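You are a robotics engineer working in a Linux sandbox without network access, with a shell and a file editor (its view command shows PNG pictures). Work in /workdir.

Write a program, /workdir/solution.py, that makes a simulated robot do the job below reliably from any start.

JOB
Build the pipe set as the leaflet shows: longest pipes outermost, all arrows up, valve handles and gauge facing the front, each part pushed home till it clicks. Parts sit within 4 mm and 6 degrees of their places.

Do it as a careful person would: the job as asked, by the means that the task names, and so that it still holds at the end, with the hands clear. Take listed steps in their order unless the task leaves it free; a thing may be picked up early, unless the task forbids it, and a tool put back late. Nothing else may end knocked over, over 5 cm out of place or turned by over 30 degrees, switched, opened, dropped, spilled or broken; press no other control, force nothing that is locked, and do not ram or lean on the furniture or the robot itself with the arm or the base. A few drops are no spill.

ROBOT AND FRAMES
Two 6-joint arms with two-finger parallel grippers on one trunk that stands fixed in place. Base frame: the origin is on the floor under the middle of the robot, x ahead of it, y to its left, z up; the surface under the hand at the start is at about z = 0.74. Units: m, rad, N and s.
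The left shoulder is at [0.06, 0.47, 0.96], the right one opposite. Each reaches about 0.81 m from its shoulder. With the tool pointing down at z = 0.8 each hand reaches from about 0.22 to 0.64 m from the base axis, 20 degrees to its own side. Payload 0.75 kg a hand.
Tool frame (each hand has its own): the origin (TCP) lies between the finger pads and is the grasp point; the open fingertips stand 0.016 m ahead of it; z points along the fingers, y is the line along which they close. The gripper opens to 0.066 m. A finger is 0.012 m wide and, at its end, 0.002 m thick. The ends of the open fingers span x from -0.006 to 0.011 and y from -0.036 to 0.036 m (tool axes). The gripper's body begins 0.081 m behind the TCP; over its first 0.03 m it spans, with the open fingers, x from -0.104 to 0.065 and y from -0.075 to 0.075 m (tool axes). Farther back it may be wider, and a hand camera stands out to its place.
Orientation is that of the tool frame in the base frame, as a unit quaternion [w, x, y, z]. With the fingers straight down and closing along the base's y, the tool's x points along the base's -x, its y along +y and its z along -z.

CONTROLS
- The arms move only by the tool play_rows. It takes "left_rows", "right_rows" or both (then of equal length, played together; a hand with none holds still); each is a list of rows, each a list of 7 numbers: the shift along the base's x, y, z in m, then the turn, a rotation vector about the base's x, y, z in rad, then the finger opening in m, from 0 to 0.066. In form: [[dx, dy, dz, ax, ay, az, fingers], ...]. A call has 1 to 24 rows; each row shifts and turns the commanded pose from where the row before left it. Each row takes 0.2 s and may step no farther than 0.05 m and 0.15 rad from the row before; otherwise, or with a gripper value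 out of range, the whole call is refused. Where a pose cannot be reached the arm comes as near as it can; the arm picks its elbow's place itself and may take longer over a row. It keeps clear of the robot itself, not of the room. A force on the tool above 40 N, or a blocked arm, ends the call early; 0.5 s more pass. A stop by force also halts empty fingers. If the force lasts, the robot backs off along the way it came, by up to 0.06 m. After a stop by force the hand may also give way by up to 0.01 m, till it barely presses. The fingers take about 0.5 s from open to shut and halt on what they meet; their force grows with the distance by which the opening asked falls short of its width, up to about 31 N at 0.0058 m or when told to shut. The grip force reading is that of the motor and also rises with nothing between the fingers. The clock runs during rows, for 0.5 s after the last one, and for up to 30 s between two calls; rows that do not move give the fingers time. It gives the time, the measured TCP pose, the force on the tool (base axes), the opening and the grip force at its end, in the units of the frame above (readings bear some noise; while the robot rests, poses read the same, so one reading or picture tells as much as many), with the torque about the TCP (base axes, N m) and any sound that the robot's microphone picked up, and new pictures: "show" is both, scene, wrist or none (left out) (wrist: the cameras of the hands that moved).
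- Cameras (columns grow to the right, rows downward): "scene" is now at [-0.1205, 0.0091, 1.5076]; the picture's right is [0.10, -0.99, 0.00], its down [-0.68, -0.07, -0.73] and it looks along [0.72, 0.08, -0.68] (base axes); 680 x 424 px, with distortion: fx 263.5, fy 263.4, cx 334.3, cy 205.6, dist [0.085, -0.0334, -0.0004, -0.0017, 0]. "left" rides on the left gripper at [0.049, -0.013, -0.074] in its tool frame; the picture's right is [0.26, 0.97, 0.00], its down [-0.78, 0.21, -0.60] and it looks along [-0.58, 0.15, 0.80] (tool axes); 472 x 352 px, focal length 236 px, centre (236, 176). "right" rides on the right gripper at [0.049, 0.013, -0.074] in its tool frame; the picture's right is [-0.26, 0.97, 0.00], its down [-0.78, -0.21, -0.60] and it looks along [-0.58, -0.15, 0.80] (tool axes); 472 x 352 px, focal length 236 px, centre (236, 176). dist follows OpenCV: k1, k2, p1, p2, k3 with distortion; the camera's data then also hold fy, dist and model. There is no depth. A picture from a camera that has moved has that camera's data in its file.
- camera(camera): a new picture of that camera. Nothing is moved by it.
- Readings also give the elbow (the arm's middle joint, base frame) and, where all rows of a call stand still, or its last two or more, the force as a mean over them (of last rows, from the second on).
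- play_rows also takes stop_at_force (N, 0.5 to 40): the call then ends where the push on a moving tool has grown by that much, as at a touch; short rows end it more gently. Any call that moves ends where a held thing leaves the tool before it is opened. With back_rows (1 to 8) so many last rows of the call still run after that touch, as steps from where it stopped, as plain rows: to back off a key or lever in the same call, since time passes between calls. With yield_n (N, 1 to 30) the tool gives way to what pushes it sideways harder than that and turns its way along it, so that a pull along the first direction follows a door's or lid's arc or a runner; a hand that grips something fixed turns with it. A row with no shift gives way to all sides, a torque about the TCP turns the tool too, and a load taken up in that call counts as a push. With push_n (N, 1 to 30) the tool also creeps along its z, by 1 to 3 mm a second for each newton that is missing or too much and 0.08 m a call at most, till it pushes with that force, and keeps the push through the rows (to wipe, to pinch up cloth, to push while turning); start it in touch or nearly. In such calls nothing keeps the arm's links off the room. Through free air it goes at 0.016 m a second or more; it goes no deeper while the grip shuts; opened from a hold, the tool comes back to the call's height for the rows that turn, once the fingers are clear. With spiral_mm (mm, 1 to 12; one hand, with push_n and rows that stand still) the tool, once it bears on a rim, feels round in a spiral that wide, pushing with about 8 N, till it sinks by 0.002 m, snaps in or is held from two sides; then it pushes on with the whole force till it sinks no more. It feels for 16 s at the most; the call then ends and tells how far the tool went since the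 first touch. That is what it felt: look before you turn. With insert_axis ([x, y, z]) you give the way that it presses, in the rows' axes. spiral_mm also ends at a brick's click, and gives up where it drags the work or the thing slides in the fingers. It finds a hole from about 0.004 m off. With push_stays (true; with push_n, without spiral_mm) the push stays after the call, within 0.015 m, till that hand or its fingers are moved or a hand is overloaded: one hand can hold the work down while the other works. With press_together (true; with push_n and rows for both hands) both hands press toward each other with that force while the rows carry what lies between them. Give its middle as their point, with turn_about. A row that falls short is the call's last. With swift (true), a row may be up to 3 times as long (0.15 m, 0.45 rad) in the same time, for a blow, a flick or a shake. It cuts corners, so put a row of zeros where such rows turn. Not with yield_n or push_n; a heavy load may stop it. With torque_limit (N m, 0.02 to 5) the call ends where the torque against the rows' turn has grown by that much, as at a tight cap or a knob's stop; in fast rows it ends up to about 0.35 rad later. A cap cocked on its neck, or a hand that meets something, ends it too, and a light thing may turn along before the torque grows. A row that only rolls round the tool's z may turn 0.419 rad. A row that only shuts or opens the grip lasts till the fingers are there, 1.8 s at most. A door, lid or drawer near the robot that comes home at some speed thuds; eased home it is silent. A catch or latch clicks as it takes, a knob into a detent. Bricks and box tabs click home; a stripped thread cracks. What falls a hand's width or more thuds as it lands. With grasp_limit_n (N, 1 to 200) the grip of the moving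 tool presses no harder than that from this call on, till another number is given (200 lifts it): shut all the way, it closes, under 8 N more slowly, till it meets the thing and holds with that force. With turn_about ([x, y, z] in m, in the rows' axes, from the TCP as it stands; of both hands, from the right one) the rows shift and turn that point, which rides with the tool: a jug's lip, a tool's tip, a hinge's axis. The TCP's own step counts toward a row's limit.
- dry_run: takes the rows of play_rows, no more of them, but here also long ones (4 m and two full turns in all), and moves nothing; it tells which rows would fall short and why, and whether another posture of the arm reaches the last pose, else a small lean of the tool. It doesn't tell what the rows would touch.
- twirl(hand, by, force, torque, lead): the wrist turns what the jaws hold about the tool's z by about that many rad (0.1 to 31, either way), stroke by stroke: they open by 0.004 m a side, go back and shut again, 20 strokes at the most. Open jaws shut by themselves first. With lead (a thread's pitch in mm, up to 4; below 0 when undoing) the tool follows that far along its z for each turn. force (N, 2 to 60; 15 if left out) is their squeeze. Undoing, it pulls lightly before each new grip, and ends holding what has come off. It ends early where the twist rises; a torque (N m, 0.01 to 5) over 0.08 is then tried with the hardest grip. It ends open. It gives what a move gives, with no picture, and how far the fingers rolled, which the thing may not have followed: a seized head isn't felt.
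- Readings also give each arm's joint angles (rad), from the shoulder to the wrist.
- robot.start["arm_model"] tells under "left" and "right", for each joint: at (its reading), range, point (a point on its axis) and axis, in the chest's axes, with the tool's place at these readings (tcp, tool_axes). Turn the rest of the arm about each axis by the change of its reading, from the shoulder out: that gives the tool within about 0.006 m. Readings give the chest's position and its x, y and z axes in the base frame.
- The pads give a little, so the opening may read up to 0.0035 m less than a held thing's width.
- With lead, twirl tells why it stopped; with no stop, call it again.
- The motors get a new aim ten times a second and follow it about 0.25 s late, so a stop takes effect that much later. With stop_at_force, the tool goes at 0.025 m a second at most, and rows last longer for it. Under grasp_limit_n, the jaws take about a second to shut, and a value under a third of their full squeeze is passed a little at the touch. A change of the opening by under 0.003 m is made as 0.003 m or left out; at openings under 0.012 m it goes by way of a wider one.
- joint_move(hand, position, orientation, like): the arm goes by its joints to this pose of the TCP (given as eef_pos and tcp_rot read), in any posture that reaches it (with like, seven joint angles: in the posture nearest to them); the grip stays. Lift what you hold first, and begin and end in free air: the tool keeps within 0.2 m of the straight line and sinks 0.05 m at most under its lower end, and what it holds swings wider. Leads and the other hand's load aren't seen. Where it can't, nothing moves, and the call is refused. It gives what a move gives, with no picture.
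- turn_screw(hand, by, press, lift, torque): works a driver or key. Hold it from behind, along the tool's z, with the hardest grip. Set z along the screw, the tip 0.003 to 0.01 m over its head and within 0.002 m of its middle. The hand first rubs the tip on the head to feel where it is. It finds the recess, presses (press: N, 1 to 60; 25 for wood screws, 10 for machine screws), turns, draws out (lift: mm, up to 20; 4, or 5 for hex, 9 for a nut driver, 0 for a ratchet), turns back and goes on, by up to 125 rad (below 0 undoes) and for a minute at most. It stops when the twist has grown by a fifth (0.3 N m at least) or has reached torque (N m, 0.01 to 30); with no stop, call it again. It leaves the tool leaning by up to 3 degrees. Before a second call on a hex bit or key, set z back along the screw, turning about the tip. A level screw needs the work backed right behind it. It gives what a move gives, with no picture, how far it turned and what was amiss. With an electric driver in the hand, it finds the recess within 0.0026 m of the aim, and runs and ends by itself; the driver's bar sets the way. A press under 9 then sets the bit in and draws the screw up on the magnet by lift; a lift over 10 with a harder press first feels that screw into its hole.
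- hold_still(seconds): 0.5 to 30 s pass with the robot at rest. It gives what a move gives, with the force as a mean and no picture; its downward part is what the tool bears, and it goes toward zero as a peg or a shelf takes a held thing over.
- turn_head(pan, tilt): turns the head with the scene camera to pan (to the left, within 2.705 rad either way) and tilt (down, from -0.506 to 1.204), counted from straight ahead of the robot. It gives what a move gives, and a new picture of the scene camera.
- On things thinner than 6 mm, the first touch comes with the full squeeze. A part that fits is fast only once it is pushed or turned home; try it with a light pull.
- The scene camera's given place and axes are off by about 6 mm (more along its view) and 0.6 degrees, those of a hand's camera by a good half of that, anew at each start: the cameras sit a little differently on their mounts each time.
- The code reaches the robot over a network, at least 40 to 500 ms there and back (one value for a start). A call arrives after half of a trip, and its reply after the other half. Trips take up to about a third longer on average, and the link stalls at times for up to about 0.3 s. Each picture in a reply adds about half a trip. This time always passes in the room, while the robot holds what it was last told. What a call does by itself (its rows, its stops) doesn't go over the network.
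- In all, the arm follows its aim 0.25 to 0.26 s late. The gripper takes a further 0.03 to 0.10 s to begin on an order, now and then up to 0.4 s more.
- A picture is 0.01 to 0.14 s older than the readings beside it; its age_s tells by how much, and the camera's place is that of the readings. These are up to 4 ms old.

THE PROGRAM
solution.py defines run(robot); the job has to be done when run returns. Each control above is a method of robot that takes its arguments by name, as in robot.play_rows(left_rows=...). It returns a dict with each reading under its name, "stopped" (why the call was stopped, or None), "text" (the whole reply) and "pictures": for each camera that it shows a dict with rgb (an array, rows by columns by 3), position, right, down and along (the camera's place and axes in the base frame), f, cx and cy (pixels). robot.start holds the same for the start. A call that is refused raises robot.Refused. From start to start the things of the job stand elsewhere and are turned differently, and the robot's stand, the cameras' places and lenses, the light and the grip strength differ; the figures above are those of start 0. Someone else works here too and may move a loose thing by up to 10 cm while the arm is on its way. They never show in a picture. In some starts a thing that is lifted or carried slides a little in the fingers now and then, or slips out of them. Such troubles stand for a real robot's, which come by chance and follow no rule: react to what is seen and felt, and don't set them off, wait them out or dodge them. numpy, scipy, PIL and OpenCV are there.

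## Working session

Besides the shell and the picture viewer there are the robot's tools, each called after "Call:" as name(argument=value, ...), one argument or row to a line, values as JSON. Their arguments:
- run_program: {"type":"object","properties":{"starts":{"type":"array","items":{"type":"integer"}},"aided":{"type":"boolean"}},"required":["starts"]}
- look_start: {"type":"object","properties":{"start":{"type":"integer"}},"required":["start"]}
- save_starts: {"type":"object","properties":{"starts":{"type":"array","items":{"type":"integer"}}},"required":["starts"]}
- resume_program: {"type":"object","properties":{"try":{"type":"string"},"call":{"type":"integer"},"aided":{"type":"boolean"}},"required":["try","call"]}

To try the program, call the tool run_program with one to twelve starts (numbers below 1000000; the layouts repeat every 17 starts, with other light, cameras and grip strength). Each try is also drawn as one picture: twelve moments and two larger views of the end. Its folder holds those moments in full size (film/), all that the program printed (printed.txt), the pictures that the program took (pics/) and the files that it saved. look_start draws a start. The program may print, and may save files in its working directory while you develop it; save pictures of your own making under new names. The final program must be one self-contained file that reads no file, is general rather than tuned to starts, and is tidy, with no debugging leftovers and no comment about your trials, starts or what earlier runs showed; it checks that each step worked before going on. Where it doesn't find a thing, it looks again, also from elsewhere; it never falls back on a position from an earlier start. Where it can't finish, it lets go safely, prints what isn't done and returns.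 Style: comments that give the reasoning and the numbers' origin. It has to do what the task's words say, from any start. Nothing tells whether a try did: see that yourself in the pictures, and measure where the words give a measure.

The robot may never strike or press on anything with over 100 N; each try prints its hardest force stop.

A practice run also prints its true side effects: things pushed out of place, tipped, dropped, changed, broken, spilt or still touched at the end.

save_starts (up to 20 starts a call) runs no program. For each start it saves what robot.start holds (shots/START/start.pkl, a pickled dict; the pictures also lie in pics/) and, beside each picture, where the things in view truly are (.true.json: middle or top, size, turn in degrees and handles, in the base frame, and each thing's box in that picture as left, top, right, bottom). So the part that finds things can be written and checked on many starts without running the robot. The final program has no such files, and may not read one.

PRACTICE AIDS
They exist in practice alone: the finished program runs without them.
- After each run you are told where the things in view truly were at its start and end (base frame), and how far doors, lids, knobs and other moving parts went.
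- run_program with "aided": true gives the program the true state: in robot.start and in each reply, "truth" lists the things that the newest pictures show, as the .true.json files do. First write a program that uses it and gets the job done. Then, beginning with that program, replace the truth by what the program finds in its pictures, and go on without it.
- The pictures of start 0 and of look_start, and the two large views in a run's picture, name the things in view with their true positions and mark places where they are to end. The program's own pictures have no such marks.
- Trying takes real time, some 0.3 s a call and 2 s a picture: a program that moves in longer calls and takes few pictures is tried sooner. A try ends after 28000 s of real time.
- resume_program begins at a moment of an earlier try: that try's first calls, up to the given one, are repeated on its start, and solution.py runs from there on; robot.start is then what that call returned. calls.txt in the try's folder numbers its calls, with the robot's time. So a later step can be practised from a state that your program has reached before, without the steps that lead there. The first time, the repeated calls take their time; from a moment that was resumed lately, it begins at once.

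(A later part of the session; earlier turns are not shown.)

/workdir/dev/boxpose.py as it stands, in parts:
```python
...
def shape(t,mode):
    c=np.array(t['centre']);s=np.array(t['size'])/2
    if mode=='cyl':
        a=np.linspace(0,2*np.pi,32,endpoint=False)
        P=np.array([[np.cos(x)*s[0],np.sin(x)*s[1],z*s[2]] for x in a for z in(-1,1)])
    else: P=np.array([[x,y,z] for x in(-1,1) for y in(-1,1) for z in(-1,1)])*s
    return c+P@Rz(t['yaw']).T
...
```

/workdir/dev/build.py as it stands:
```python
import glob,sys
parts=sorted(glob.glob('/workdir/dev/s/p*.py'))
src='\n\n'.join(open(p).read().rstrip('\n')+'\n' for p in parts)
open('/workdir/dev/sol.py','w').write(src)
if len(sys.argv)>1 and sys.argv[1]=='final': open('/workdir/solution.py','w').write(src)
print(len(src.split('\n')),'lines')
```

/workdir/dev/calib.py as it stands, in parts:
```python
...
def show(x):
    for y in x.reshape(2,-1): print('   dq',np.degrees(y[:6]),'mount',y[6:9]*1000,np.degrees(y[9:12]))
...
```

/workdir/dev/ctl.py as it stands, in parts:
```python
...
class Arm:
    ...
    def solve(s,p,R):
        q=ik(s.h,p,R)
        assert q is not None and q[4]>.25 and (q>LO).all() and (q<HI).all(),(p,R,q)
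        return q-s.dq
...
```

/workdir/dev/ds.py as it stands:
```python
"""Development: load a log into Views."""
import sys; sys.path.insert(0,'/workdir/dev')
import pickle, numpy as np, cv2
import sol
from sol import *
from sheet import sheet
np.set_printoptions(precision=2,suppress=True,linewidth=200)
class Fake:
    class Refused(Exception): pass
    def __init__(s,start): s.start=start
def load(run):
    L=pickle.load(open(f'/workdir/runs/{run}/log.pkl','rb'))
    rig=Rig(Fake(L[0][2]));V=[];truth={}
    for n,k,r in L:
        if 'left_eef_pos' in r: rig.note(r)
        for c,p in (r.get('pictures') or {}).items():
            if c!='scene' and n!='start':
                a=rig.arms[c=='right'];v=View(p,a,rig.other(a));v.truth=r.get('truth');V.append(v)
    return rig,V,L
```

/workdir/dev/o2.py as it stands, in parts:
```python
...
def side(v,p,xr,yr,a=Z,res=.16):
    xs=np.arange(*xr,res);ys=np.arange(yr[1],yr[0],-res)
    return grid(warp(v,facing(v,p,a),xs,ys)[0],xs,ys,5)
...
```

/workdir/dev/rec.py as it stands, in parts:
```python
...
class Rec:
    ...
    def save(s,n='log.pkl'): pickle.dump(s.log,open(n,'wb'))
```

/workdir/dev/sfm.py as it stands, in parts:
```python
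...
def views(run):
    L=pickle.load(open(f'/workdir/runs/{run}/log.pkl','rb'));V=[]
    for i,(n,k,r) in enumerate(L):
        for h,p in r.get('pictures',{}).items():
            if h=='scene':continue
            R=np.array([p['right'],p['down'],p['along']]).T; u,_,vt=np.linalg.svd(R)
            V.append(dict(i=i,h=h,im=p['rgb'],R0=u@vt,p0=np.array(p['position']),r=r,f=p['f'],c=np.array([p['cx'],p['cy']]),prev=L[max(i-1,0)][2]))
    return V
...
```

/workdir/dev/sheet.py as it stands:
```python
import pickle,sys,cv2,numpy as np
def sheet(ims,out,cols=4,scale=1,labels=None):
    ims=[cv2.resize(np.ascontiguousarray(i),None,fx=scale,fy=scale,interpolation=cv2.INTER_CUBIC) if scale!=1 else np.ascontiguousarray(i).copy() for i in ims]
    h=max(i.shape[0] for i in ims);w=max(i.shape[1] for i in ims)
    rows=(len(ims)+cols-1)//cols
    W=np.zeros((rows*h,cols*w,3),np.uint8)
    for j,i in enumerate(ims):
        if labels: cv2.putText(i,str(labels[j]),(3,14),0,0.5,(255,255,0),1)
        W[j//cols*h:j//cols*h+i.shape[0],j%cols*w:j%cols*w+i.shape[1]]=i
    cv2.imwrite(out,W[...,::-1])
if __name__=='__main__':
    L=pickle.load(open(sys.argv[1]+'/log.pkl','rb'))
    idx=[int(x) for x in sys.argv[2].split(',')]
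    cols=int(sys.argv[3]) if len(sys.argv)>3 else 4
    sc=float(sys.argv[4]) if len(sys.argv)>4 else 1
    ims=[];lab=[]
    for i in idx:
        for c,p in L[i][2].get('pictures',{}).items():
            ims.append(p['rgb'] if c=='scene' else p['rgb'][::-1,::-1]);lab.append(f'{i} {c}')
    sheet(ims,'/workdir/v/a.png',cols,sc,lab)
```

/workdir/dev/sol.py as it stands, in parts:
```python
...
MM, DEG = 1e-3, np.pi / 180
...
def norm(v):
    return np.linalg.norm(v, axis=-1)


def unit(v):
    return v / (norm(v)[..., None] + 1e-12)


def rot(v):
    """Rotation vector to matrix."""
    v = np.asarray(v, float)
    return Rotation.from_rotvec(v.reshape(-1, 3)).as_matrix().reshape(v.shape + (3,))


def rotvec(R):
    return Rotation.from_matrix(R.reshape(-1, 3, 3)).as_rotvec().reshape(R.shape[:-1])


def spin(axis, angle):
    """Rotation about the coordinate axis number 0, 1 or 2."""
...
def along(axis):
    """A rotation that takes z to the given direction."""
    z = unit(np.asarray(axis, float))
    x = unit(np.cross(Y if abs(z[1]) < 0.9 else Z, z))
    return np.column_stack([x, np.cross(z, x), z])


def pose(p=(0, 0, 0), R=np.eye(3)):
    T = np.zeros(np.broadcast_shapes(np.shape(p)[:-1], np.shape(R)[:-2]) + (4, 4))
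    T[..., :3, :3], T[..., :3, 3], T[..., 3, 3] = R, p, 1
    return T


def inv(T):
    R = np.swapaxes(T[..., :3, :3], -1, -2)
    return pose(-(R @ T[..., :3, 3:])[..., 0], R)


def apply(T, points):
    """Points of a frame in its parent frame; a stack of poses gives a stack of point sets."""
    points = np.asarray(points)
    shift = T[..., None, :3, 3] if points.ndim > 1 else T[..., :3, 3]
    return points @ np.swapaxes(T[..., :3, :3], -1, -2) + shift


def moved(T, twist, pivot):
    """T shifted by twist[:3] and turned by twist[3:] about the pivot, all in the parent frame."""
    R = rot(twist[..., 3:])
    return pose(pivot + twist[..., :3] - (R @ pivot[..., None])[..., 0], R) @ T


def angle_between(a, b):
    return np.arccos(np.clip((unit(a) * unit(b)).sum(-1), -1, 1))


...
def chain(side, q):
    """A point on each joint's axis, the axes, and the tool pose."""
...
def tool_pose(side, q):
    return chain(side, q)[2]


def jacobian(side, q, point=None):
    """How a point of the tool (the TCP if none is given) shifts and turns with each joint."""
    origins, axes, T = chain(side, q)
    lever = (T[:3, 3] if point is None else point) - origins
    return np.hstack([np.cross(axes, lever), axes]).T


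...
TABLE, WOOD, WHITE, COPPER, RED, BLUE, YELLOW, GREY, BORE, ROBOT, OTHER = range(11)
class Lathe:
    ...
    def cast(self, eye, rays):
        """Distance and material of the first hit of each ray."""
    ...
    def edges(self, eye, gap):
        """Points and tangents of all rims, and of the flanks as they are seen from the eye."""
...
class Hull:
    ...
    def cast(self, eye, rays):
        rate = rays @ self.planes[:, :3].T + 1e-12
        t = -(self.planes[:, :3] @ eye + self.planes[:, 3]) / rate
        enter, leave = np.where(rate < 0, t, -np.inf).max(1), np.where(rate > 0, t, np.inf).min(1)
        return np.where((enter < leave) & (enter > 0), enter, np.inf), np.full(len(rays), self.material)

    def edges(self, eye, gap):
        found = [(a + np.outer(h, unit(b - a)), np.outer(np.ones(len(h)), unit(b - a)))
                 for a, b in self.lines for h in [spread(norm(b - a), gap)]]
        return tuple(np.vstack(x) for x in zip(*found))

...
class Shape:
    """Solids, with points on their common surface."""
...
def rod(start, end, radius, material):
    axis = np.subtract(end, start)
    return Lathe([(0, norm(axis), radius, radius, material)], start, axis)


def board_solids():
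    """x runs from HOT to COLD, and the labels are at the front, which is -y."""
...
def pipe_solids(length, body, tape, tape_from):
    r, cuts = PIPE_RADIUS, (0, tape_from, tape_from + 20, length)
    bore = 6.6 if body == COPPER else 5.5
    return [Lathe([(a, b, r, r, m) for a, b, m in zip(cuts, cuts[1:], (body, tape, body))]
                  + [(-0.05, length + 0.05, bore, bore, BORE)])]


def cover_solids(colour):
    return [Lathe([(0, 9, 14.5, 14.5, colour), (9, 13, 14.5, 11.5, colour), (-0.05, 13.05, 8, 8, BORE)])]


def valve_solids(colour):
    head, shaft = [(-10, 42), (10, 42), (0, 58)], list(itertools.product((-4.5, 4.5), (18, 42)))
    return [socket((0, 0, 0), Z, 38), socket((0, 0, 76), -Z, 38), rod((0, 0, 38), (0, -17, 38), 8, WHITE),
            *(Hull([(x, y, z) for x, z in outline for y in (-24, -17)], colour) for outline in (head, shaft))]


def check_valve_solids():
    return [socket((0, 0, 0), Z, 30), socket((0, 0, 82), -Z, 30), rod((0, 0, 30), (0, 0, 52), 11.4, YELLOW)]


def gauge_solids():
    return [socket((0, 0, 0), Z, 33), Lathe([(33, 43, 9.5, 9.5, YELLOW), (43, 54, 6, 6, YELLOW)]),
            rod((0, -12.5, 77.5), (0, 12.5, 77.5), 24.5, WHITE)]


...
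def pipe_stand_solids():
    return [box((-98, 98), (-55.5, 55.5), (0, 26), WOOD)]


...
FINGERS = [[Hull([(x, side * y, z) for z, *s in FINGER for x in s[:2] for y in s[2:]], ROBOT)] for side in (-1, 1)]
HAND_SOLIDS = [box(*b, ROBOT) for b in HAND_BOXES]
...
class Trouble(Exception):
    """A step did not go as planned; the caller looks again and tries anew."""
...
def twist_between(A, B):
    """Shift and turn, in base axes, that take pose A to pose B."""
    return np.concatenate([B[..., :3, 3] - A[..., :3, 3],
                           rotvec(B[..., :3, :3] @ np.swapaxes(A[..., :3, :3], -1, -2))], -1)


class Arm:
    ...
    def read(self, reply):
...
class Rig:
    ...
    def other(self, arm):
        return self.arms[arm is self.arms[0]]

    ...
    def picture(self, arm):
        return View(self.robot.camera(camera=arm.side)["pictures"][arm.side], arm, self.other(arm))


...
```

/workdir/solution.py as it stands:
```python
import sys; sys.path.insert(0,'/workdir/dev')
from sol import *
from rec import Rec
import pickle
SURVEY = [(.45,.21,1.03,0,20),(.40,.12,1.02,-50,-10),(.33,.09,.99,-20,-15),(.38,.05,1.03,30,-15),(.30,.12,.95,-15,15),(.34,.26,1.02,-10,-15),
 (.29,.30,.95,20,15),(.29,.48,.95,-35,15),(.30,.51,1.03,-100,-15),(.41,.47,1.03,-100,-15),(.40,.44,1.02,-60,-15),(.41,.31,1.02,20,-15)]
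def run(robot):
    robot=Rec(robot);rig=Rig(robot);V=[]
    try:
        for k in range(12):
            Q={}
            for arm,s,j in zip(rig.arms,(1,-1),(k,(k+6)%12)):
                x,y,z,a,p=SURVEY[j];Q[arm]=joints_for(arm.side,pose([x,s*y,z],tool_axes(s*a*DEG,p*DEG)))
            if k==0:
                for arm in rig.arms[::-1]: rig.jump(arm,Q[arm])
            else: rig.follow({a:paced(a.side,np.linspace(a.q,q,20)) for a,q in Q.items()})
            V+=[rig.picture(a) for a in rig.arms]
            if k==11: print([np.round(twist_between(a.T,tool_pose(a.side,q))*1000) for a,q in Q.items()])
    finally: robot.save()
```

```bash
cd /workdir; cat > dev/s/p4_views.py <<'E'
# ----------------------------------------------------------------------------------------------
# Pictures of the hand cameras, and the calibration of both arms from them.
# ----------------------------------------------------------------------------------------------

LINK = [rod((0, 0, -20), (0, 0, 320), 30, ROBOT)]
# How far off the joint readings, then the camera's place and axes on the hand, are expected to be.
ARM_ERRORS = np.r_[np.array([2, 1, 1, 5, 2, 2]) * DEG, np.array([4, 2, 4]) * MM, [0.005] * 3]


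def robot_solids(side, q, width):
    """An arm as (solids, pose) pairs, for casting rays."""
    joints, _, T = chain(side, q)
    links = [(LINK, pose(joints[k], along(joints[k + 1] - joints[k]))) for k in (1, 2)]
    return [(FINGERS[0], T @ pose(-Y * width / 2)), (FINGERS[1], T @ pose(Y * width / 2)), (HAND_SOLIDS, T), *links]


class View:
    """A picture, with how both arms stood when it was taken."""

    def __init__(self, picture, arm, other):
        self.rgb, self.f = picture["rgb"], picture["f"]
        self.size = np.array(self.rgb.shape[1::-1])
        self.middle = np.array([picture["cx"], picture["cy"]]) - 0.5  # pixel centres at whole numbers
        self.arm, self.stood = arm, {a: (a.reading, a.width) for a in (arm, other)}
        axes = np.column_stack([picture[k] for k in ("right", "down", "along")])
        self.mount = inv(tool_pose(arm.side, arm.reading)) @ pose(picture["position"], rot(rotvec(axes)))
        self.place()

    def place(self):
        """Work out the poses of the camera and the arms from their errors as they are known now."""
        q = {arm: reading + arm.errors[:6] for arm, (reading, _) in self.stood.items()}
        self.tools = {arm: tool_pose(arm.side, q[arm]) for arm in q}
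        self.robot = [part for arm in q for part in robot_solids(arm.side, q[arm], self.stood[arm][1])]
        tool = self.tools[self.arm]
        self.T = tool @ moved(self.mount, self.arm.errors[6:], self.mount[:3, 3])
        # How the camera shifts and turns with each of its arm's errors.
        self.response = np.hstack([jacobian(self.arm.side, q[self.arm], self.eye), np.kron(np.eye(2), tool[:3, :3])])

    @property
    def eye(self):
        return self.T[:3, 3]

    def project(self, points):
        """Pixels of points; those behind the camera fall far outside the picture."""
        p = (points - self.eye) @ self.T[:3, :3]
        return np.where(p[..., 2:] > 0.02, p[..., :2] / np.maximum(p[..., 2:], 0.02) * self.f + self.middle, -999)

    def rays(self, pixels):
        return unit(np.insert((pixels - self.middle) / self.f, 2, 1, -1)) @ self.T[:3, :3].T

    def inside(self, pixels, margin=0):
        return ((pixels >= margin) & (pixels <= self.size - 1 - margin)).all(-1)

    def grid(self, step):
        """The middles of square blocks of that many pixels, by row and column."""
        return np.stack(np.meshgrid(*(np.arange(n // step) for n in self.size)), -1) * step + (step - 1) / 2

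    def robot_mask(self):
        """The pixels that show the robot, with a margin."""
        pixels = self.grid(4)
        hit = cast(self.eye, self.rays(pixels.reshape(-1, 2)), self.robot)[2] >= 0
        wide = cv2.dilate(hit.reshape(pixels.shape[:2]).astype(np.uint8), np.ones((3, 3)))
        return cv2.resize(wide, tuple(self.size), interpolation=cv2.INTER_NEAREST) > 0


def matched_rays(views):
    """Rows: the numbers of two views, and the rays (camera axes) in which both see one feature."""
    sift, features, rows = cv2.SIFT_create(contrastThreshold=0.02, enable_precise_upscale=True), [], []
    for view in views:
        grey = cv2.cvtColor(view.rgb, cv2.COLOR_RGB2GRAY)
        spots, looks = sift.detectAndCompute(grey, (~view.robot_mask()).astype(np.uint8))
        looks = np.ones((0, 128)) if looks is None else looks
        rays = np.insert((np.reshape([s.pt for s in spots], (-1, 2)) - view.middle) / view.f, 2, 1, 1)
        features.append((rays, unit(np.sqrt(looks))))
    for a, b in itertools.combinations([k for k, (rays, _) in enumerate(features) if len(rays) > 12], 2):
        alike = features[a][1] @ features[b][1].T
        best, gap = alike.argmax(1), 1 - np.partition(alike, -2, 1)[:, -2:]
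        sure = (gap[:, 1] < 0.64 * gap[:, 0]) & (alike.argmax(0)[best] == np.arange(len(best)))
        A, B = features[a][0][sure], features[b][0][best[sure]]
        if len(A) >= 12:
            good = cv2.findEssentialMat(A[:, :2], B[:, :2], np.eye(3), cv2.RANSAC, 0.99, 1 / views[a].f, 200)[1]
            if good is not None and good.sum() >= max(12, 0.3 * len(A)):
                rows.append(np.c_[np.tile([a, b], (len(A), 1)), A, B][good[:, 0] > 0])
    if not rows:
        raise Trouble("the pictures have nothing in common")
    return np.vstack(rows)


def calibrate(arms, views):
    """Find the arms' errors for which the rays to the same feature meet.

    Returns the information matrix of the errors, in units of ARM_ERRORS.
    """
    rows = matched_rays(views)
    a, b = rows[:, :2].T.astype(int)
    _, pair, count = np.unique(a * len(views) + b, return_inverse=True, return_counts=True)
    noise = 0.3 * np.sqrt(1 + count[pair] / 6)  # pixels; the matches of one pair share their errors
    for scale in (20, 10, 5, 3, 2, 1, 0.7, 0.7, 0.7):
        T, response = np.array([v.T for v in views]), np.array([error_response(arms, v) for v in views])
        A, B = (T[a, :3, :3] @ rows[:, 2:5, None])[..., 0], (T[b, :3, :3] @ rows[:, 5:, None])[..., 0]
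        base = T[b, :3, 3] - T[a, :3, 3]
        across, by_a, by_b = np.cross(A, B), np.cross(B, base), np.cross(base, A)
        per_pixel = np.hypot(*(norm((g[:, None] @ T[k, :3, :2])[:, 0]) for g, k in ((by_a, a), (by_b, b)))) / views[0].f
        miss = (base * across).sum(1) / per_pixel
        # The scale of the base line drops out of a miss in pixels, hence the term along it.
        by_base = across - unit(base) * (unit(base) * across).sum(1)[:, None]
        J = (np.c_[-by_base, np.cross(A, by_a)][:, None] @ response[a]
             + np.c_[by_base, np.cross(B, by_b)][:, None] @ response[b])[:, 0] / per_pixel[:, None]
        weight = 1 / (noise * max(1, scale / 2)) ** 2 / (1 + (miss / scale) ** 2)
        known = (J.T * weight) @ J + np.eye(24)
        so_far = np.concatenate([arm.errors / ARM_ERRORS for arm in arms])
        correct(arms, views, -np.linalg.solve(known, J.T @ (weight * miss) + so_far))
    return known


def error_response(arms, view):
    """How a camera moves with the errors of both arms, in units of ARM_ERRORS."""
    return np.hstack([view.response * ARM_ERRORS * (arm is view.arm) for arm in arms])


def correct(arms, views, change):
    for arm, part in zip(arms, change.reshape(2, 12)):
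        arm.errors = arm.errors + part * ARM_ERRORS
    for view in views:
        view.place()
E
python3 dev/build.py
cat >> dev/ds.py <<'E'
RUNS={k:('013' if k<2 else '014' if k<10 else '015')+f'_start{k}' for k in range(17)}
def showerr(rig):
    for a in rig.arms: print('  ',a.side[0],'dq',np.degrees(a.errors[:6]),'mount',a.errors[6:9]*1000,np.degrees(a.errors[9:]))
E
cat > dev/t1.py <<'E'
from ds import *
import time
for k in map(int,sys.argv[1:]):
    rig,V,L=load(RUNS[k]);t=time.process_time()
    H=calibrate(rig.arms,V);print(k,round(time.process_time()-t,1),'s');showerr(rig)
    C=np.linalg.inv(H);print('   sd cam mm',np.mean([np.sqrt(np.diag((r:=error_response(rig.arms,v))@C@r.T)) for v in V],0)*1000)
    pickle.dump(([a.errors for a in rig.arms],H),open(f'/workdir/dev/cache/sift{k}.pkl','wb'))
E
mkdir -p dev/cache; cd dev; export OMP_NUM_THREADS=1; python3 t1.py 0 7 8; python3 -c "
import numpy as np
np.set_printoptions(precision=2,suppress=True,linewidth=200)
for k in (0,7,8):
    for y in np.load(f'cal_{k}.npy').reshape(2,-1): print(k,np.degrees(y[:6]),y[6:9]*1000,np.degrees(y[9:]))"
```

```text
730 lines
0 4.4 s
   l dq [ 1.4   0.06 -0.69 -4.4  -1.06 -1.83] mount [-4.63  2.53  1.26] [ 0.11  0.35 -0.08]
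   r dq [ 0.02  0.06 -0.02 -0.21 -1.94 -1.35] mount [ 4.08  1.78 -4.11] [ 0.21 -0.44 -0.06]
   sd cam mm [0.41 0.38 0.53 0.84 0.95 0.76]
7 4.8 s
   l dq [ 2.4  -0.28 -0.49 -6.3   1.35  0.01] mount [ 5.85 -1.37 -0.34] [-0.23 -0.15  0.02]
   r dq [ 1.36  0.38 -0.26 -3.98 -0.9   0.34] mount [-4.62 -0.64  0.26] [0.16 0.14 0.01]
   sd cam mm [0.43 0.39 0.6  0.9  1.02 0.77]
8 4.4 s
   l dq [-0.55  0.61 -0.29  2.67 -0.44 -1.  ] mount [ 6.92  0.57 -9.04] [-0.36  0.09 -0.03]
   r dq [-0.77  0.08  0.18  2.95 -1.78  0.4 ] mount [ 0.64 -0.53  3.08] [-0.01 -0.03  0.01]
   sd cam mm [0.39 0.37 0.53 0.86 0.94 0.8 ]
0 [-1.58 -0.   -0.63  4.43 -1.1   1.7 ] [-3.65  1.32  1.76] [-0.01  0.32 -0.13]
0 [-0.06 -0.1   0.32 -0.1  -2.34 -1.59] [ 3.87  1.26 -4.79] [ 0.22 -0.34 -0.06]
7 [-2.52 -0.03 -0.67  6.32  1.53 -0.05] [ 5.34 -0.98 -2.71] [-0.16 -0.07  0.06]
7 [ 1.37  0.42 -0.28 -3.95 -1.01  0.24] [-4.22 -0.09  0.15] [ 0.27 -0.   -0.04]
8 [ 0.56  0.4  -0.28 -2.69 -0.39  0.99] [ 7.05  0.66 -8.64] [-0.34  0.07 -0.06]
8 [-0.77  0.15 -0.08  2.87 -1.6   0.41] [-0.15  0.27  1.42] [ 0.12  0.14 -0.01]
```

```bash
cd /workdir; cat > dev/s/p5_fit.py <<'E'
# ----------------------------------------------------------------------------------------------
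# Things, and fitting their poses to the edges in pictures.
# ----------------------------------------------------------------------------------------------

@dataclass(eq=False)
class Thing:
    name: str
    shape: Shape
    local: np.ndarray = None  # the pose in the parent's frame; None while it is not known
    parent: object = None     # the arm that holds it or the thing that it sits in; None: the base

    def frame(self, view=None):
        """The parent's pose, now or when that picture was taken."""
        if isinstance(self.parent, Arm):
            return view.tools[self.parent] if view else self.parent.T
        return self.parent.pose(view) if self.parent else np.eye(4)

    def pose(self, view=None):
        return self.frame(view) @ self.local

    def centre(self, view=None):
        return apply(self.pose(view), self.shape.centre)

    def lineage(self):
        return [self] + (self.parent.lineage() if isinstance(self.parent, Thing) else [])

    def attach(self, parent, T=None):
        """Give it another parent, where it is or at the pose T."""
        T = self.pose() if T is None else T
        self.parent = parent
        self.local = inv(self.frame()) @ T


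def outline(view, wanted, scene, gap=3):
    """Where the edges of the wanted things should show, about gap pixels apart.

    Gives their points, pixels and normals in the picture, the materials behind and before the
    normals, and the index of their thing in wanted. The rest of the scene may hide them.
    """
    found = [np.zeros((0, 7))]
    for k, thing in enumerate(wanted):
        T, centre = thing.pose(view), thing.centre(view)
        step = gap * norm(centre - view.eye) / view.f
        if angle_between(centre - view.eye, view.T[:3, 2]) < 0.9 + thing.shape.radius / norm(centre - view.eye):
            points, tangents = map(np.vstack, zip(*(s.edges(apply(inv(T), view.eye), step) for s in thing.shape.solids)))
            found.append(np.c_[apply(T, points), tangents @ T[:3, :3].T, np.full(len(points), k)])
    found = np.vstack(found)
    found = found[view.inside(view.project(found[:, :3]), 3)]
    points, owner, pixels = found[:, :3], found[:, 6].astype(int), view.project(found[:, :3])
    normals = unit(view.project(points + 1e-4 * found[:, 3:6]) - pixels) @ [[0, 1], [-1, 0]]
    # Two rays to each side tell whether this is an edge between two fields of some width.
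    solids = [(t.shape.solids, t.pose(view)) for t in [*wanted, *(t for t in scene if t not in wanted)]]
    beside = np.concatenate([pixels + shift * normals for shift in (-0.2, 0.2, -1.2, 1.2)])
    hits = [x.reshape(4, -1) for x in cast(view.eye, view.rays(beside), solids + view.robot)]
    flip = hits[0][1] < hits[0][0]
    normals[flip] *= -1
    depth, material, which = (np.where(flip, x[[1, 0, 3, 2]], x) for x in hits)
    distance, drop = norm(points - view.eye), depth[1] - depth[0]
    good = ((abs(depth[0] - distance) < 2 * MM + 0.012 * distance) & ((material[0] != material[1]) | (drop > 6 * MM))
            & ((which[0] == owner) | (which[1] == owner) & (drop < 2 * MM)) & (material[:2] == material[2:]).all(0))
    return points[good], pixels[good], normals[good], material[0, good], material[1, good], owner[good]


def edges_near(view, pixels, normals, inner, outer, reach):
    """The three best edges along each normal: how far off each is, and how well it suits (0 to 1)."""
    steps = np.arange(-reach - 2, reach + 3)
    at, image = pixels[:, None] + steps[:, None] * normals[:, None], view.rgb.astype(np.float32)
    tangents = normals[:, None, ::-1] * [1, -1]
    left, mid, right = (cv2.remap(image, (at + k * tangents).astype(np.float32), None, cv2.INTER_LINEAR,
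                                  borderMode=cv2.BORDER_REPLICATE) for k in (-1, 0, 1))
    colour = (left + mid + right) / 3
    slope, aslant = norm(colour[:, 2:] - colour[:, :-2]), norm(left - right)[:, 1:-1]
    before, here, after = slope[:, :-2], slope[:, 1:-1], slope[:, 2:]
    offset = steps[2:-2] + 0.5 * (before - after) / np.minimum(before - 2 * here + after, -1e-3)
    strength = np.maximum(here - aslant[:, 1:-1], 0) ** 2 * ((here > before) & (here >= after))
    # The colours should go over from the one material to the other.
    seen = view.likeness(colour)
    lead = (np.take_along_axis(seen, inner[:, None, None], 2) - np.take_along_axis(seen, outer[:, None, None], 2))[..., 0]
    change = np.clip((lead[:, :-4] + lead[:, 1:-3] - lead[:, 3:-1] - lead[:, 4:]) / 3, 0, 1)
    suits = strength / (strength + 15 ** 2) * np.where(inner[:, None] == outer[:, None], 0.15, 0.04 + change)
    best = np.argsort(-suits, 1)[:, :3]
    return np.take_along_axis(offset, best, 1), np.take_along_axis(suits, best, 1)


def leave(shift, turn):
    """How far off a pose may be, in mm and degrees: one number for all axes, or one for each."""
    return np.r_[np.ones(3) * shift * MM, np.ones(3) * turn * DEG]


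VIEW_SLACK = leave(0.5, 0.1)  # what is left of a camera's error after calibration


def fit(views, free, scene, reach=8, slack=None, known=None):
    """Move the free things ({thing: leave, in the parent's axes}) till their edges match the views.

    Each camera may shift by its slack ({view: leave}). Given what is known of the arms' errors,
    those are corrected as well, and known is updated. Returns for each thing that moves the
    number of edge points that were found where they should be, and the number that should show.
    """
    wanted, arms = [t for t in scene if any(a in free for a in t.lineage())], sorted(views[0].stood, key=lambda a: a.side)
    first = {t: 6 * k for k, t in enumerate(free)}
    own, errors = 6 * len(free), 24 * (known is not None)
    total, tally = np.zeros(own + errors), {}
    for reach in (reach, 4) if reach > 4 else (reach,):
        seen = []
        for view in views:
            points, pixels, normals, inner, outer, owner = outline(view, wanted, scene)
            if not len(points):
                continue
            # How far an edge moves along its normal when its point moves.
            p = (points - view.eye) @ view.T[:3, :3]
            pull = np.c_[normals, -(normals * p[:, :2]).sum(1) / p[:, 2]] * view.f / p[:, 2:] @ view.T[:3, :3].T
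            camera = -np.c_[pull, np.cross(points - view.eye, pull)]
            J = np.zeros((len(points), own + errors))
            for k, thing in enumerate(wanted):
                for mover in (a for a in thing.lineage() if a in free):
                    i, R = owner == k, mover.frame(view)[:3, :3]
                    J[i, first[mover]:first[mover] + 6] = np.c_[
                        pull[i] @ R, np.cross(points[i] - mover.centre(view), pull[i]) @ R] * free[mover]
            if errors:
                J[:, own:] = camera @ error_response(arms, view)
            seen.append((J, camera * (slack or {}).get(view, VIEW_SLACK), owner,
                         *edges_near(view, pixels, normals, inner, outer, reach)))
        prior = np.eye(own + errors)
        if errors:
            prior[own:, own:] = known
        step, shifts, tally = np.zeros(own + errors), np.zeros((len(seen), 6)), np.zeros((len(wanted), 2))
        for blur in [*np.geomspace(reach / 1.5, 0.7, 9), 0.7, 0.7]:
            H, g, backs = prior.copy(), -prior @ total, []
            tally[:] = 0
            for (J, C, owner, offset, suits), shift in zip(seen, shifts):
                miss = offset - (J @ step + C @ shift)[:, None]
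                share = suits * np.exp(-0.5 * (miss / blur) ** 2)
                share /= share.sum(1, keepdims=True) + 0.06
                # Neighbouring points err alike, so each counts as if it were good to two blurs only.
                weight, target = share.sum(1) / (2 * blur) ** 2, (share * offset).sum(1) / (2 * blur) ** 2
                # The camera's own shift is eliminated here and worked out again below.
                loose, link = np.linalg.inv((C.T * weight) @ C + np.eye(6)), (C.T * weight) @ J
                H += (J.T * weight) @ J - link.T @ loose @ link
                g += J.T @ target - link.T @ loose @ C.T @ target
                backs.append((loose, link, C.T @ target))
                np.add.at(tally, owner, np.c_[share.sum(1), np.ones(len(owner))])
            step = np.linalg.solve(H, g)
            shifts = [loose @ (target - link @ step) for loose, link, target in backs]
        total += step
        for thing, k in first.items():
            thing.local = moved(thing.local, step[k:k + 6] * free[thing], apply(thing.local, thing.shape.centre))
        if errors:
            correct(arms, views, step[own:])
    if errors:
        known[:] = np.linalg.inv(np.linalg.inv(H)[own:, own:])
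    return dict(zip(wanted, tally))
E
cat >> dev/s/p4_views.py <<'E'
E
python3 - <<'E'
import re
p='/workdir/dev/s/p4_views.py';s=open(p).read()
s=s.replace('''    def robot_mask(self):''','''    def likeness(self, colour):
        return np.zeros(colour.shape[:-1] + (11,))

    def robot_mask(self):''')
open(p,'w').write(s)
E
python3 dev/build.py; cd dev; export OMP_NUM_THREADS=1; (python3 t1.py 1 2 3 4 5 6 9 >/dev/null &  python3 t1.py 10 11 12 13 14 15 16 > /dev/null; wait); ls cache; python3 - <<'E'
import sys; sys.path.insert(0,'/workdir/dev')
from ds import *
for k in (3,9,11):
    rig,V,L=load(RUNS[k])
    tr={}
    for v in V:
        for t in v.truth: tr[t['name']+str(t['centre'])]=t
    print(k,len(tr))
    for t in tr.values():
        if t['tilt']>3 or 'link' in t['name']: print(t)
E
```

```text
887 lines
sift0.pkl
sift1.pkl
sift10.pkl
sift11.pkl
sift12.pkl
sift13.pkl
sift14.pkl
sift15.pkl
sift16.pkl
sift2.pkl
sift3.pkl
sift4.pkl
sift5.pkl
sift6.pkl
sift7.pkl
sift8.pkl
sift9.pkl
3 16
{'name': 'red service valve', 'centre': [0.401, -0.171, 0.754], 'size': [0.03, 0.039, 0.076], 'yaw': 86.0, 'tilt': 90, 'foot_top_z': [0.735, 0.772]}
{'name': 'blue service valve', 'centre': [0.364, -0.455, 0.759], 'size': [0.03, 0.039, 0.076], 'yaw': -113.0, 'tilt': 73, 'foot_top_z': [0.726, 0.793]}
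{'name': 'grey blanking plug', 'centre': [0.413, 0.191, 0.749], 'size': [0.02, 0.02, 0.048], 'yaw': -68.0, 'tilt': 85, 'foot_top_z': [0.737, 0.761]}
9 16
{'name': 'red service valve', 'centre': [0.322, -0.181, 0.754], 'size': [0.03, 0.039, 0.076], 'yaw': 46.0, 'tilt': 90, 'foot_top_z': [0.735, 0.772]}
{'name': 'push-on gauge', 'centre': [0.351, -0.4, 0.767], 'size': [0.049, 0.03, 0.102], 'yaw': -40.0, 'tilt': 90, 'foot_top_z': [0.752, 0.782]}
{'name': 'grey blanking plug', 'centre': [0.34, 0.291, 0.749], 'size': [0.02, 0.02, 0.048], 'yaw': 106.0, 'tilt': 85, 'foot_top_z': [0.737, 0.761]}
11 17
{'name': 'blue service valve', 'centre': [0.306, -0.404, 0.76], 'size': [0.03, 0.039, 0.076], 'yaw': 166.0, 'tilt': 108, 'foot_top_z': [0.726, 0.793]}
{'name': 'check valve', 'centre': [0.368, -0.326, 0.765], 'size': [0.03, 0.03, 0.082], 'yaw': -114.0, 'tilt': 95, 'foot_top_z': [0.745, 0.785]}
{'name': 'push-on gauge', 'centre': [0.382, -0.429, 0.767], 'size': [0.049, 0.03, 0.102], 'yaw': 170.0, 'tilt': 90, 'foot_top_z': [0.752, 0.782]}
{'name': 'grey blanking plug', 'centre': [0.302, 0.091, 0.749], 'size': [0.02, 0.02, 0.048], 'yaw': -150.0, 'tilt': 85, 'foot_top_z': [0.737, 0.761]}
{'name': 'test link', 'centre': [0.407, -0.124, 0.755], 'size': [0.12, 0.03, 0.053], 'yaw': -90.0, 'tilt': 90, 'foot_top_z': [0.74, 0.77]}
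```

```bash
cd /workdir; cat >> dev/ds.py <<'E'
def sifted(k):
    rig,V,L=load(RUNS[k]);E,H=pickle.load(open(f'/workdir/dev/cache/sift{k}.pkl','rb'))
    for a,e in zip(rig.arms,E): a.errors=e
    for v in V: v.place()
    return rig,V,H
def truths(V):
    tr={}
    for v in V:
        for t in v.truth or []: tr[t['name']+str(t['centre'])]=t
    return list(tr.values())
def overlay(v,scene,wanted=None,scale=2,box=None,gap=2,flip=True):
    P,u,n,a,b,o=outline(v,wanted or scene,scene,gap)
    im=cv2.resize(v.rgb,None,fx=scale,fy=scale,interpolation=cv2.INTER_CUBIC)
    for x in (u+.5)*scale-.5: im[int(round(x[1])),int(round(x[0]))]=(255,0,255);im[int(round(x[1])),int(round(x[0]))+1]=(255,0,255)
    if box is not None:
        c,r=box;c=np.round((v.project(c)+.5)*scale).astype(int);r=int(r*scale)
        im=np.pad(im,((1000,1000),(1000,1000),(0,0)))[c[1]+1000-r:c[1]+1000+r,c[0]+1000-r:c[0]+1000+r]
    return im[::-1,::-1] if flip else im
E
cat > dev/t2.py <<'E'
from ds import *
import time
SH={'riser board':board_solids(),'red taped copper pipe':pipe_solids(94,COPPER,RED,40),'blue taped copper pipe':pipe_solids(82,COPPER,BLUE,35),
'long copper pipe':pipe_solids(118,COPPER,RED,65),'long plastic pipe':pipe_solids(118,WHITE,BLUE,65),'red taped plastic pipe':pipe_solids(82,WHITE,RED,35),
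'blue taped plastic pipe':pipe_solids(94,WHITE,BLUE,40),'red collet cover':cover_solids(RED),'blue collet cover':cover_solids(BLUE),
'red service valve':valve_solids(RED),'blue service valve':valve_solids(BLUE),'check valve':check_valve_solids(),'push-on gauge':gauge_solids()}
SH={k:Shape(s) for k,s in SH.items()};STAND=Shape(pipe_stand_solids())
def truth_scene(V):
    S=[]
    for t in truths(V):
        if t['tilt']<3 and t['name'] in SH:
            T=pose([*t['centre'][:2],t['foot_top_z'][0]],spin(2,t['yaw']*DEG))
            if 'service' in t['name']: T=T@pose([0,.0045,0])
            S.append(Thing(t['name'],SH[t['name']],T))
    p=[s for s in S if s.name=='long copper pipe'][0]
    S.append(Thing('stand',STAND,p.local@pose([.075,-.0315,-.005])))
    return S
if __name__=='__main__':
  for k in map(int,sys.argv[1:]):
    rig,V,H=sifted(k);S=truth_scene(V);T0=[s.local.copy() for s in S];t=time.process_time()
    r=fit(V,{s:leave([6,6,4],[.3,.3,2]) for s in S},S,8)
    print(time.process_time()-t);t=time.process_time()
    r=fit(V,{s:leave([3,3,3],[.3,.3,1]) for s in S},S,4,known=H)
    print(time.process_time()-t);showerr(rig)
    for s,T in zip(S,T0): print(f'{s.name:25s}',twist_between(T,s.local)*1000,r[s])
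    sheet([overlay(V[i],S) for i in (14,17,13,2)],'/workdir/v/a.png',2,1)
E
cd dev; OMP_NUM_THREADS=1 python3 t2.py 0
```

```text
1.82074341
0.9361719110000002
   l dq [ 1.44  0.03 -0.68 -4.41 -1.06 -1.8 ] mount [-4.4   2.48  1.43] [ 0.1   0.33 -0.09]
   r dq [-0.02  0.06 -0.06 -0.19 -1.94 -1.42] mount [ 4.04  1.63 -4.05] [ 0.21 -0.41 -0.06]
riser board               [ 8.46 -1.61  0.18  2.94 -0.52  1.53] [2597.7 9399. ]
red taped copper pipe     [-0.54 -0.26 -5.73  0.17  0.41 -0.  ] [ 20.74 168.  ]
blue taped copper pipe    [ 7.78 -2.51  1.29 -0.52  1.    0.01] [ 86.76 310.  ]
long copper pipe          [ 7.12 -2.46  3.72  1.87 -1.36  0.02] [ 71.24 272.  ]
long plastic pipe         [ 6.75 -1.51  4.25  2.23 -0.91  0.01] [ 93.56 331.  ]
red collet cover          [ 7.47 -2.76  1.84  0.43 -0.41 -0.  ] [ 94.77 316.  ]
red collet cover          [ 8.4  -1.28  0.89 -0.23 -0.47  0.  ] [107.89 360.  ]
blue collet cover         [ 6.78 -2.64  1.7  -0.06 -0.23 -0.  ] [ 75.09 227.  ]
blue collet cover         [ 7.76 -0.74  0.46  0.08  0.12  0.  ] [ 83.74 293.  ]
red service valve         [ 8.19 -1.85 -0.48 -0.87 -1.88  2.73] [266.66 882.  ]
blue service valve        [ 7.3  -2.32 -0.36 -0.06 -2.24 -3.83] [215.92 695.  ]
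push-on gauge             [ 7.32 -3.15 -0.23  2.83 -2.21  4.47] [110.93 541.  ]
red taped plastic pipe    [ 6.98 -2.25  2.05 -0.69  1.63  0.03] [ 98.97 321.  ]
blue taped plastic pipe   [ 7.01 -1.93  3.6   3.29 -0.35 -0.01] [ 77.76 293.  ]
stand                     [ 7.42 -2.48  2.84  5.01  4.98  9.44] [256.32 880.  ]
```

View /workdir/v/a.png

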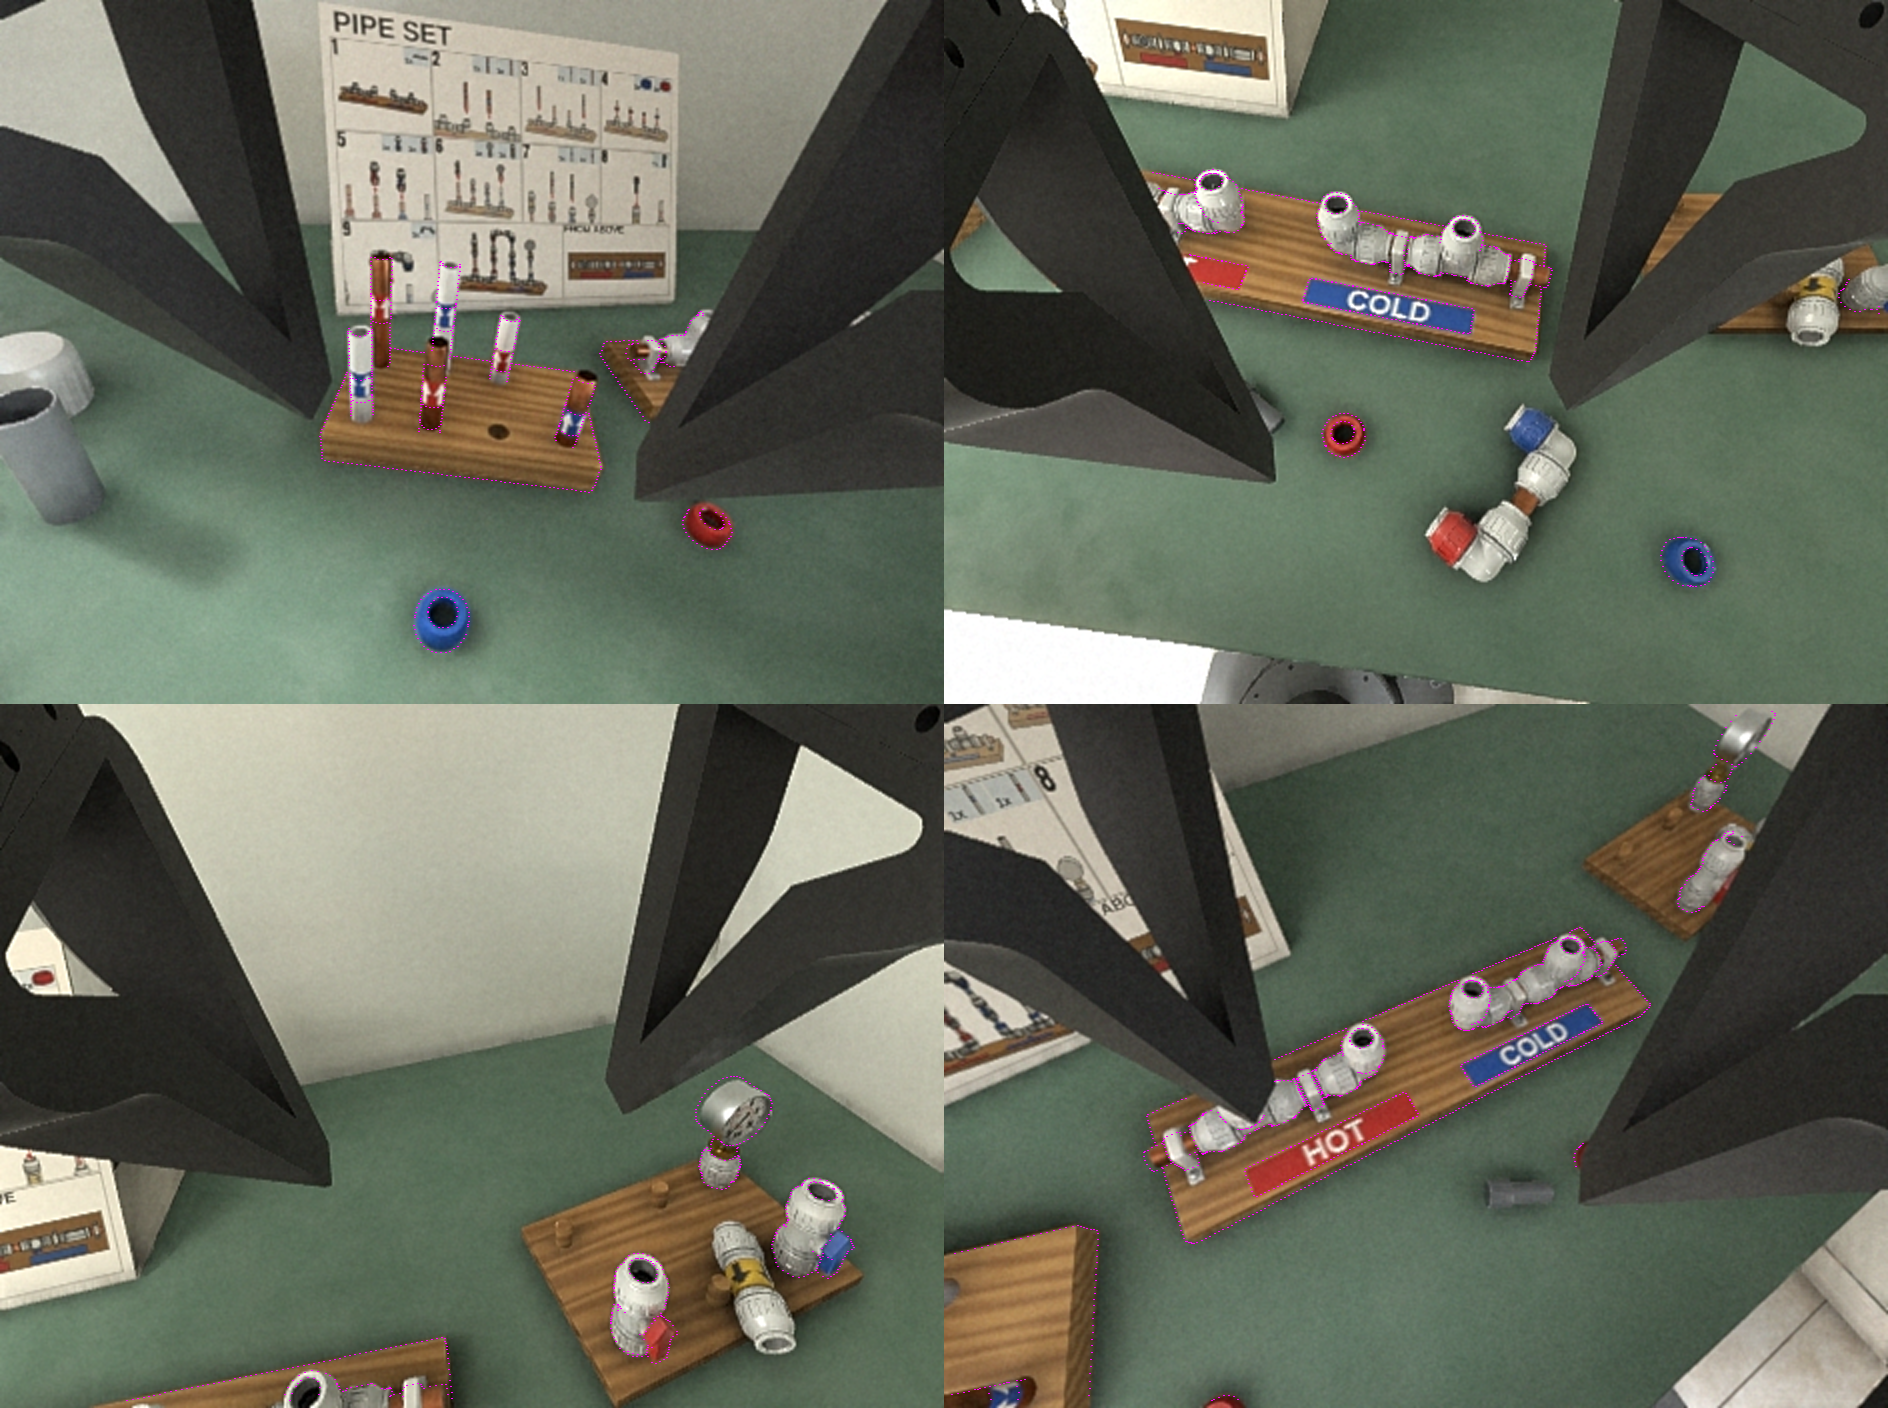

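```bash
cd /workdir/dev; cat > t3.py <<'E'
from t2 import *
for k in map(int,sys.argv[1:]):
    rig,V,H=sifted(k);S=truth_scene(V);T0=[s.local.copy() for s in S]
    root=Thing('root',Shape([box((400,401),(0,1),(-1,0),WOOD)]),np.eye(4))
    for s in S: s.parent=root
    fit(V,{root:leave([6,6,4],[.1,.1,.3])},S,10)
    off=twist_between(np.eye(4),root.local);off[:3]=apply(root.local,np.array([.42,0,.76]))-[.42,0,.76]
    for s in S: s.attach(None)
    r=fit(V,{s:leave([2,2,2],[.3,.3,1]) for s in S},S,4,known=H)
    print(k,off*1000)
    out=[]
    for i,v in enumerate(V):
        g=v.grid(2);d,m,w=cast(v.eye,R:=v.rays(g.reshape(-1,2)),[(t.shape.solids,t.pose()) for t in S]+v.robot)
        P=v.eye+R*((.74-v.eye[2])/np.minimum(R[:,2:],-1e-3))
        m[(w<0)&(P[:,0]>.28)&(P[:,0]<.55)&(abs(P[:,1])<.55)]=TABLE
        m=m.reshape(g.shape[:2]).astype(np.uint8)
        ok=(cv2.erode(m,np.ones((3,3)))==cv2.dilate(m,np.ones((3,3))))
        c=cv2.resize(v.rgb,None,fx=.5,fy=.5,interpolation=cv2.INTER_AREA)
        for mat in range(11):
            x=c[ok&(m==mat)];x=x[RNG.permutation(len(x))[:400]]
            out.append(np.c_[x,np.tile([mat,i,k],(len(x),1))])
    np.save(f'cache/col{k}.npy',np.vstack(out).astype(np.uint8))
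E
export OMP_NUM_THREADS=1; (python3 t3.py 0 1 2 3 4 5 6 7 8 & python3 t3.py 9 10 11 12 13 14 15 16; wait) | sort -n
```

```text
0 [ 7.79 -2.01  0.26  2.43 -0.15 -0.36]
1 [ 0.68 -2.13 -0.83  2.47  0.07 -0.15]
2 [-2.47  2.17 -3.84  1.67  1.71  5.1 ]
3 [-4.81 -1.41 -0.98  1.96 -0.33 -6.37]
4 [ 2.11  8.65  0.4  -0.92  1.96 16.85]
5 [  4.14  -6.22   2.47   2.16  -0.17 -17.94]
6 [-0.99  1.85  0.98 -2.08 -1.22 11.15]
7 [ 2.09 -1.53 -0.2   2.09 -1.67  4.4 ]
8 [ 3.67  2.7  -2.52  0.85  2.84  4.08]
9 [-1.3  -0.59  0.28  0.12 -2.16  0.38]
10 [ 3.51 -1.65  0.42  0.93  1.13 -1.98]
11 [-2.53  0.62  0.3  -2.56 -0.22 -7.1 ]
12 [-0.39  0.32 -0.84  1.7   0.51  1.2 ]
13 [ 3.05  7.84  0.8  -3.18  0.44 17.17]
14 [ 6.55 -2.59  2.38 -0.35 -2.65 -3.53]
15 [ 4.54 -2.01 -3.36 -1.45  4.98 -1.54]
16 [-1.04  0.33  0.71  1.32 -0.58  3.28]
```

```bash
cd /workdir/dev; cat > t4.py <<'E'
import numpy as np,matplotlib; matplotlib.use('Agg'); import matplotlib.pyplot as plt
D=np.vstack([np.load(f'cache/col{k}.npy') for k in range(17)]).astype(float)
N='TABLE WOOD WHITE COPPER RED BLUE YELLOW GREY BORE ROBOT OTHER'.split();C=['g','orange','c','brown','r','b','y','gray','k','m','pink']
def feat(c): 
    l=np.log(c+12); return np.c_[l[:,0]-l[:,1],l[:,2]-l[:,1],np.log(c.mean(1)+12)]
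F=feat(D[:,:3]);key=D[:,5]*100+D[:,4];G=F.copy();tabs=[]
for k in np.unique(key):
    i=key==k;t=i&(D[:,3]==0)
    if t.sum()>50: m=np.median(F[t],0);G[i]-=m;tabs.append([k//100,k%2,*m])
    else: G[i]=np.nan
tabs=np.array(tabs)
for s in range(17): print(s,*[np.round(np.r_[tabs[(tabs[:,0]==s)&(tabs[:,1]==a),2:].mean(0),tabs[(tabs[:,0]==s)&(tabs[:,1]==a),2:].std(0)],2) for a in (0,1)])
fig,ax=plt.subplots(2,2,figsize=(15,12))
for r,A in enumerate((F,G)):
    for m in (9,0,1,2,4,5,3,6,8):
        i=np.random.permutation(np.flatnonzero(D[:,3]==m))[:2500]
        ax[r,0].plot(A[i,0],A[i,1],'.',ms=1.5,c=C[m],label=N[m]);ax[r,1].plot(A[i,0]-.5*A[i,1],A[i,2],'.',ms=1.5,c=C[m])
for a in ax.flat: a.grid()
ax[0,0].legend(markerscale=8);plt.tight_layout();plt.savefig('/workdir/v/a.png',dpi=85)
E
python3 t4.py
```

```text
Traceback (most recent call last):
  File "/workdir/dev/t4.py", line 1, in <module>
    import numpy as np,matplotlib; matplotlib.use('Agg'); import matplotlib.pyplot as plt
    ^^^^^^^^^^^^^^^^^^^^^^^^^^^^^
ModuleNotFoundError: No module named 'matplotlib'
```

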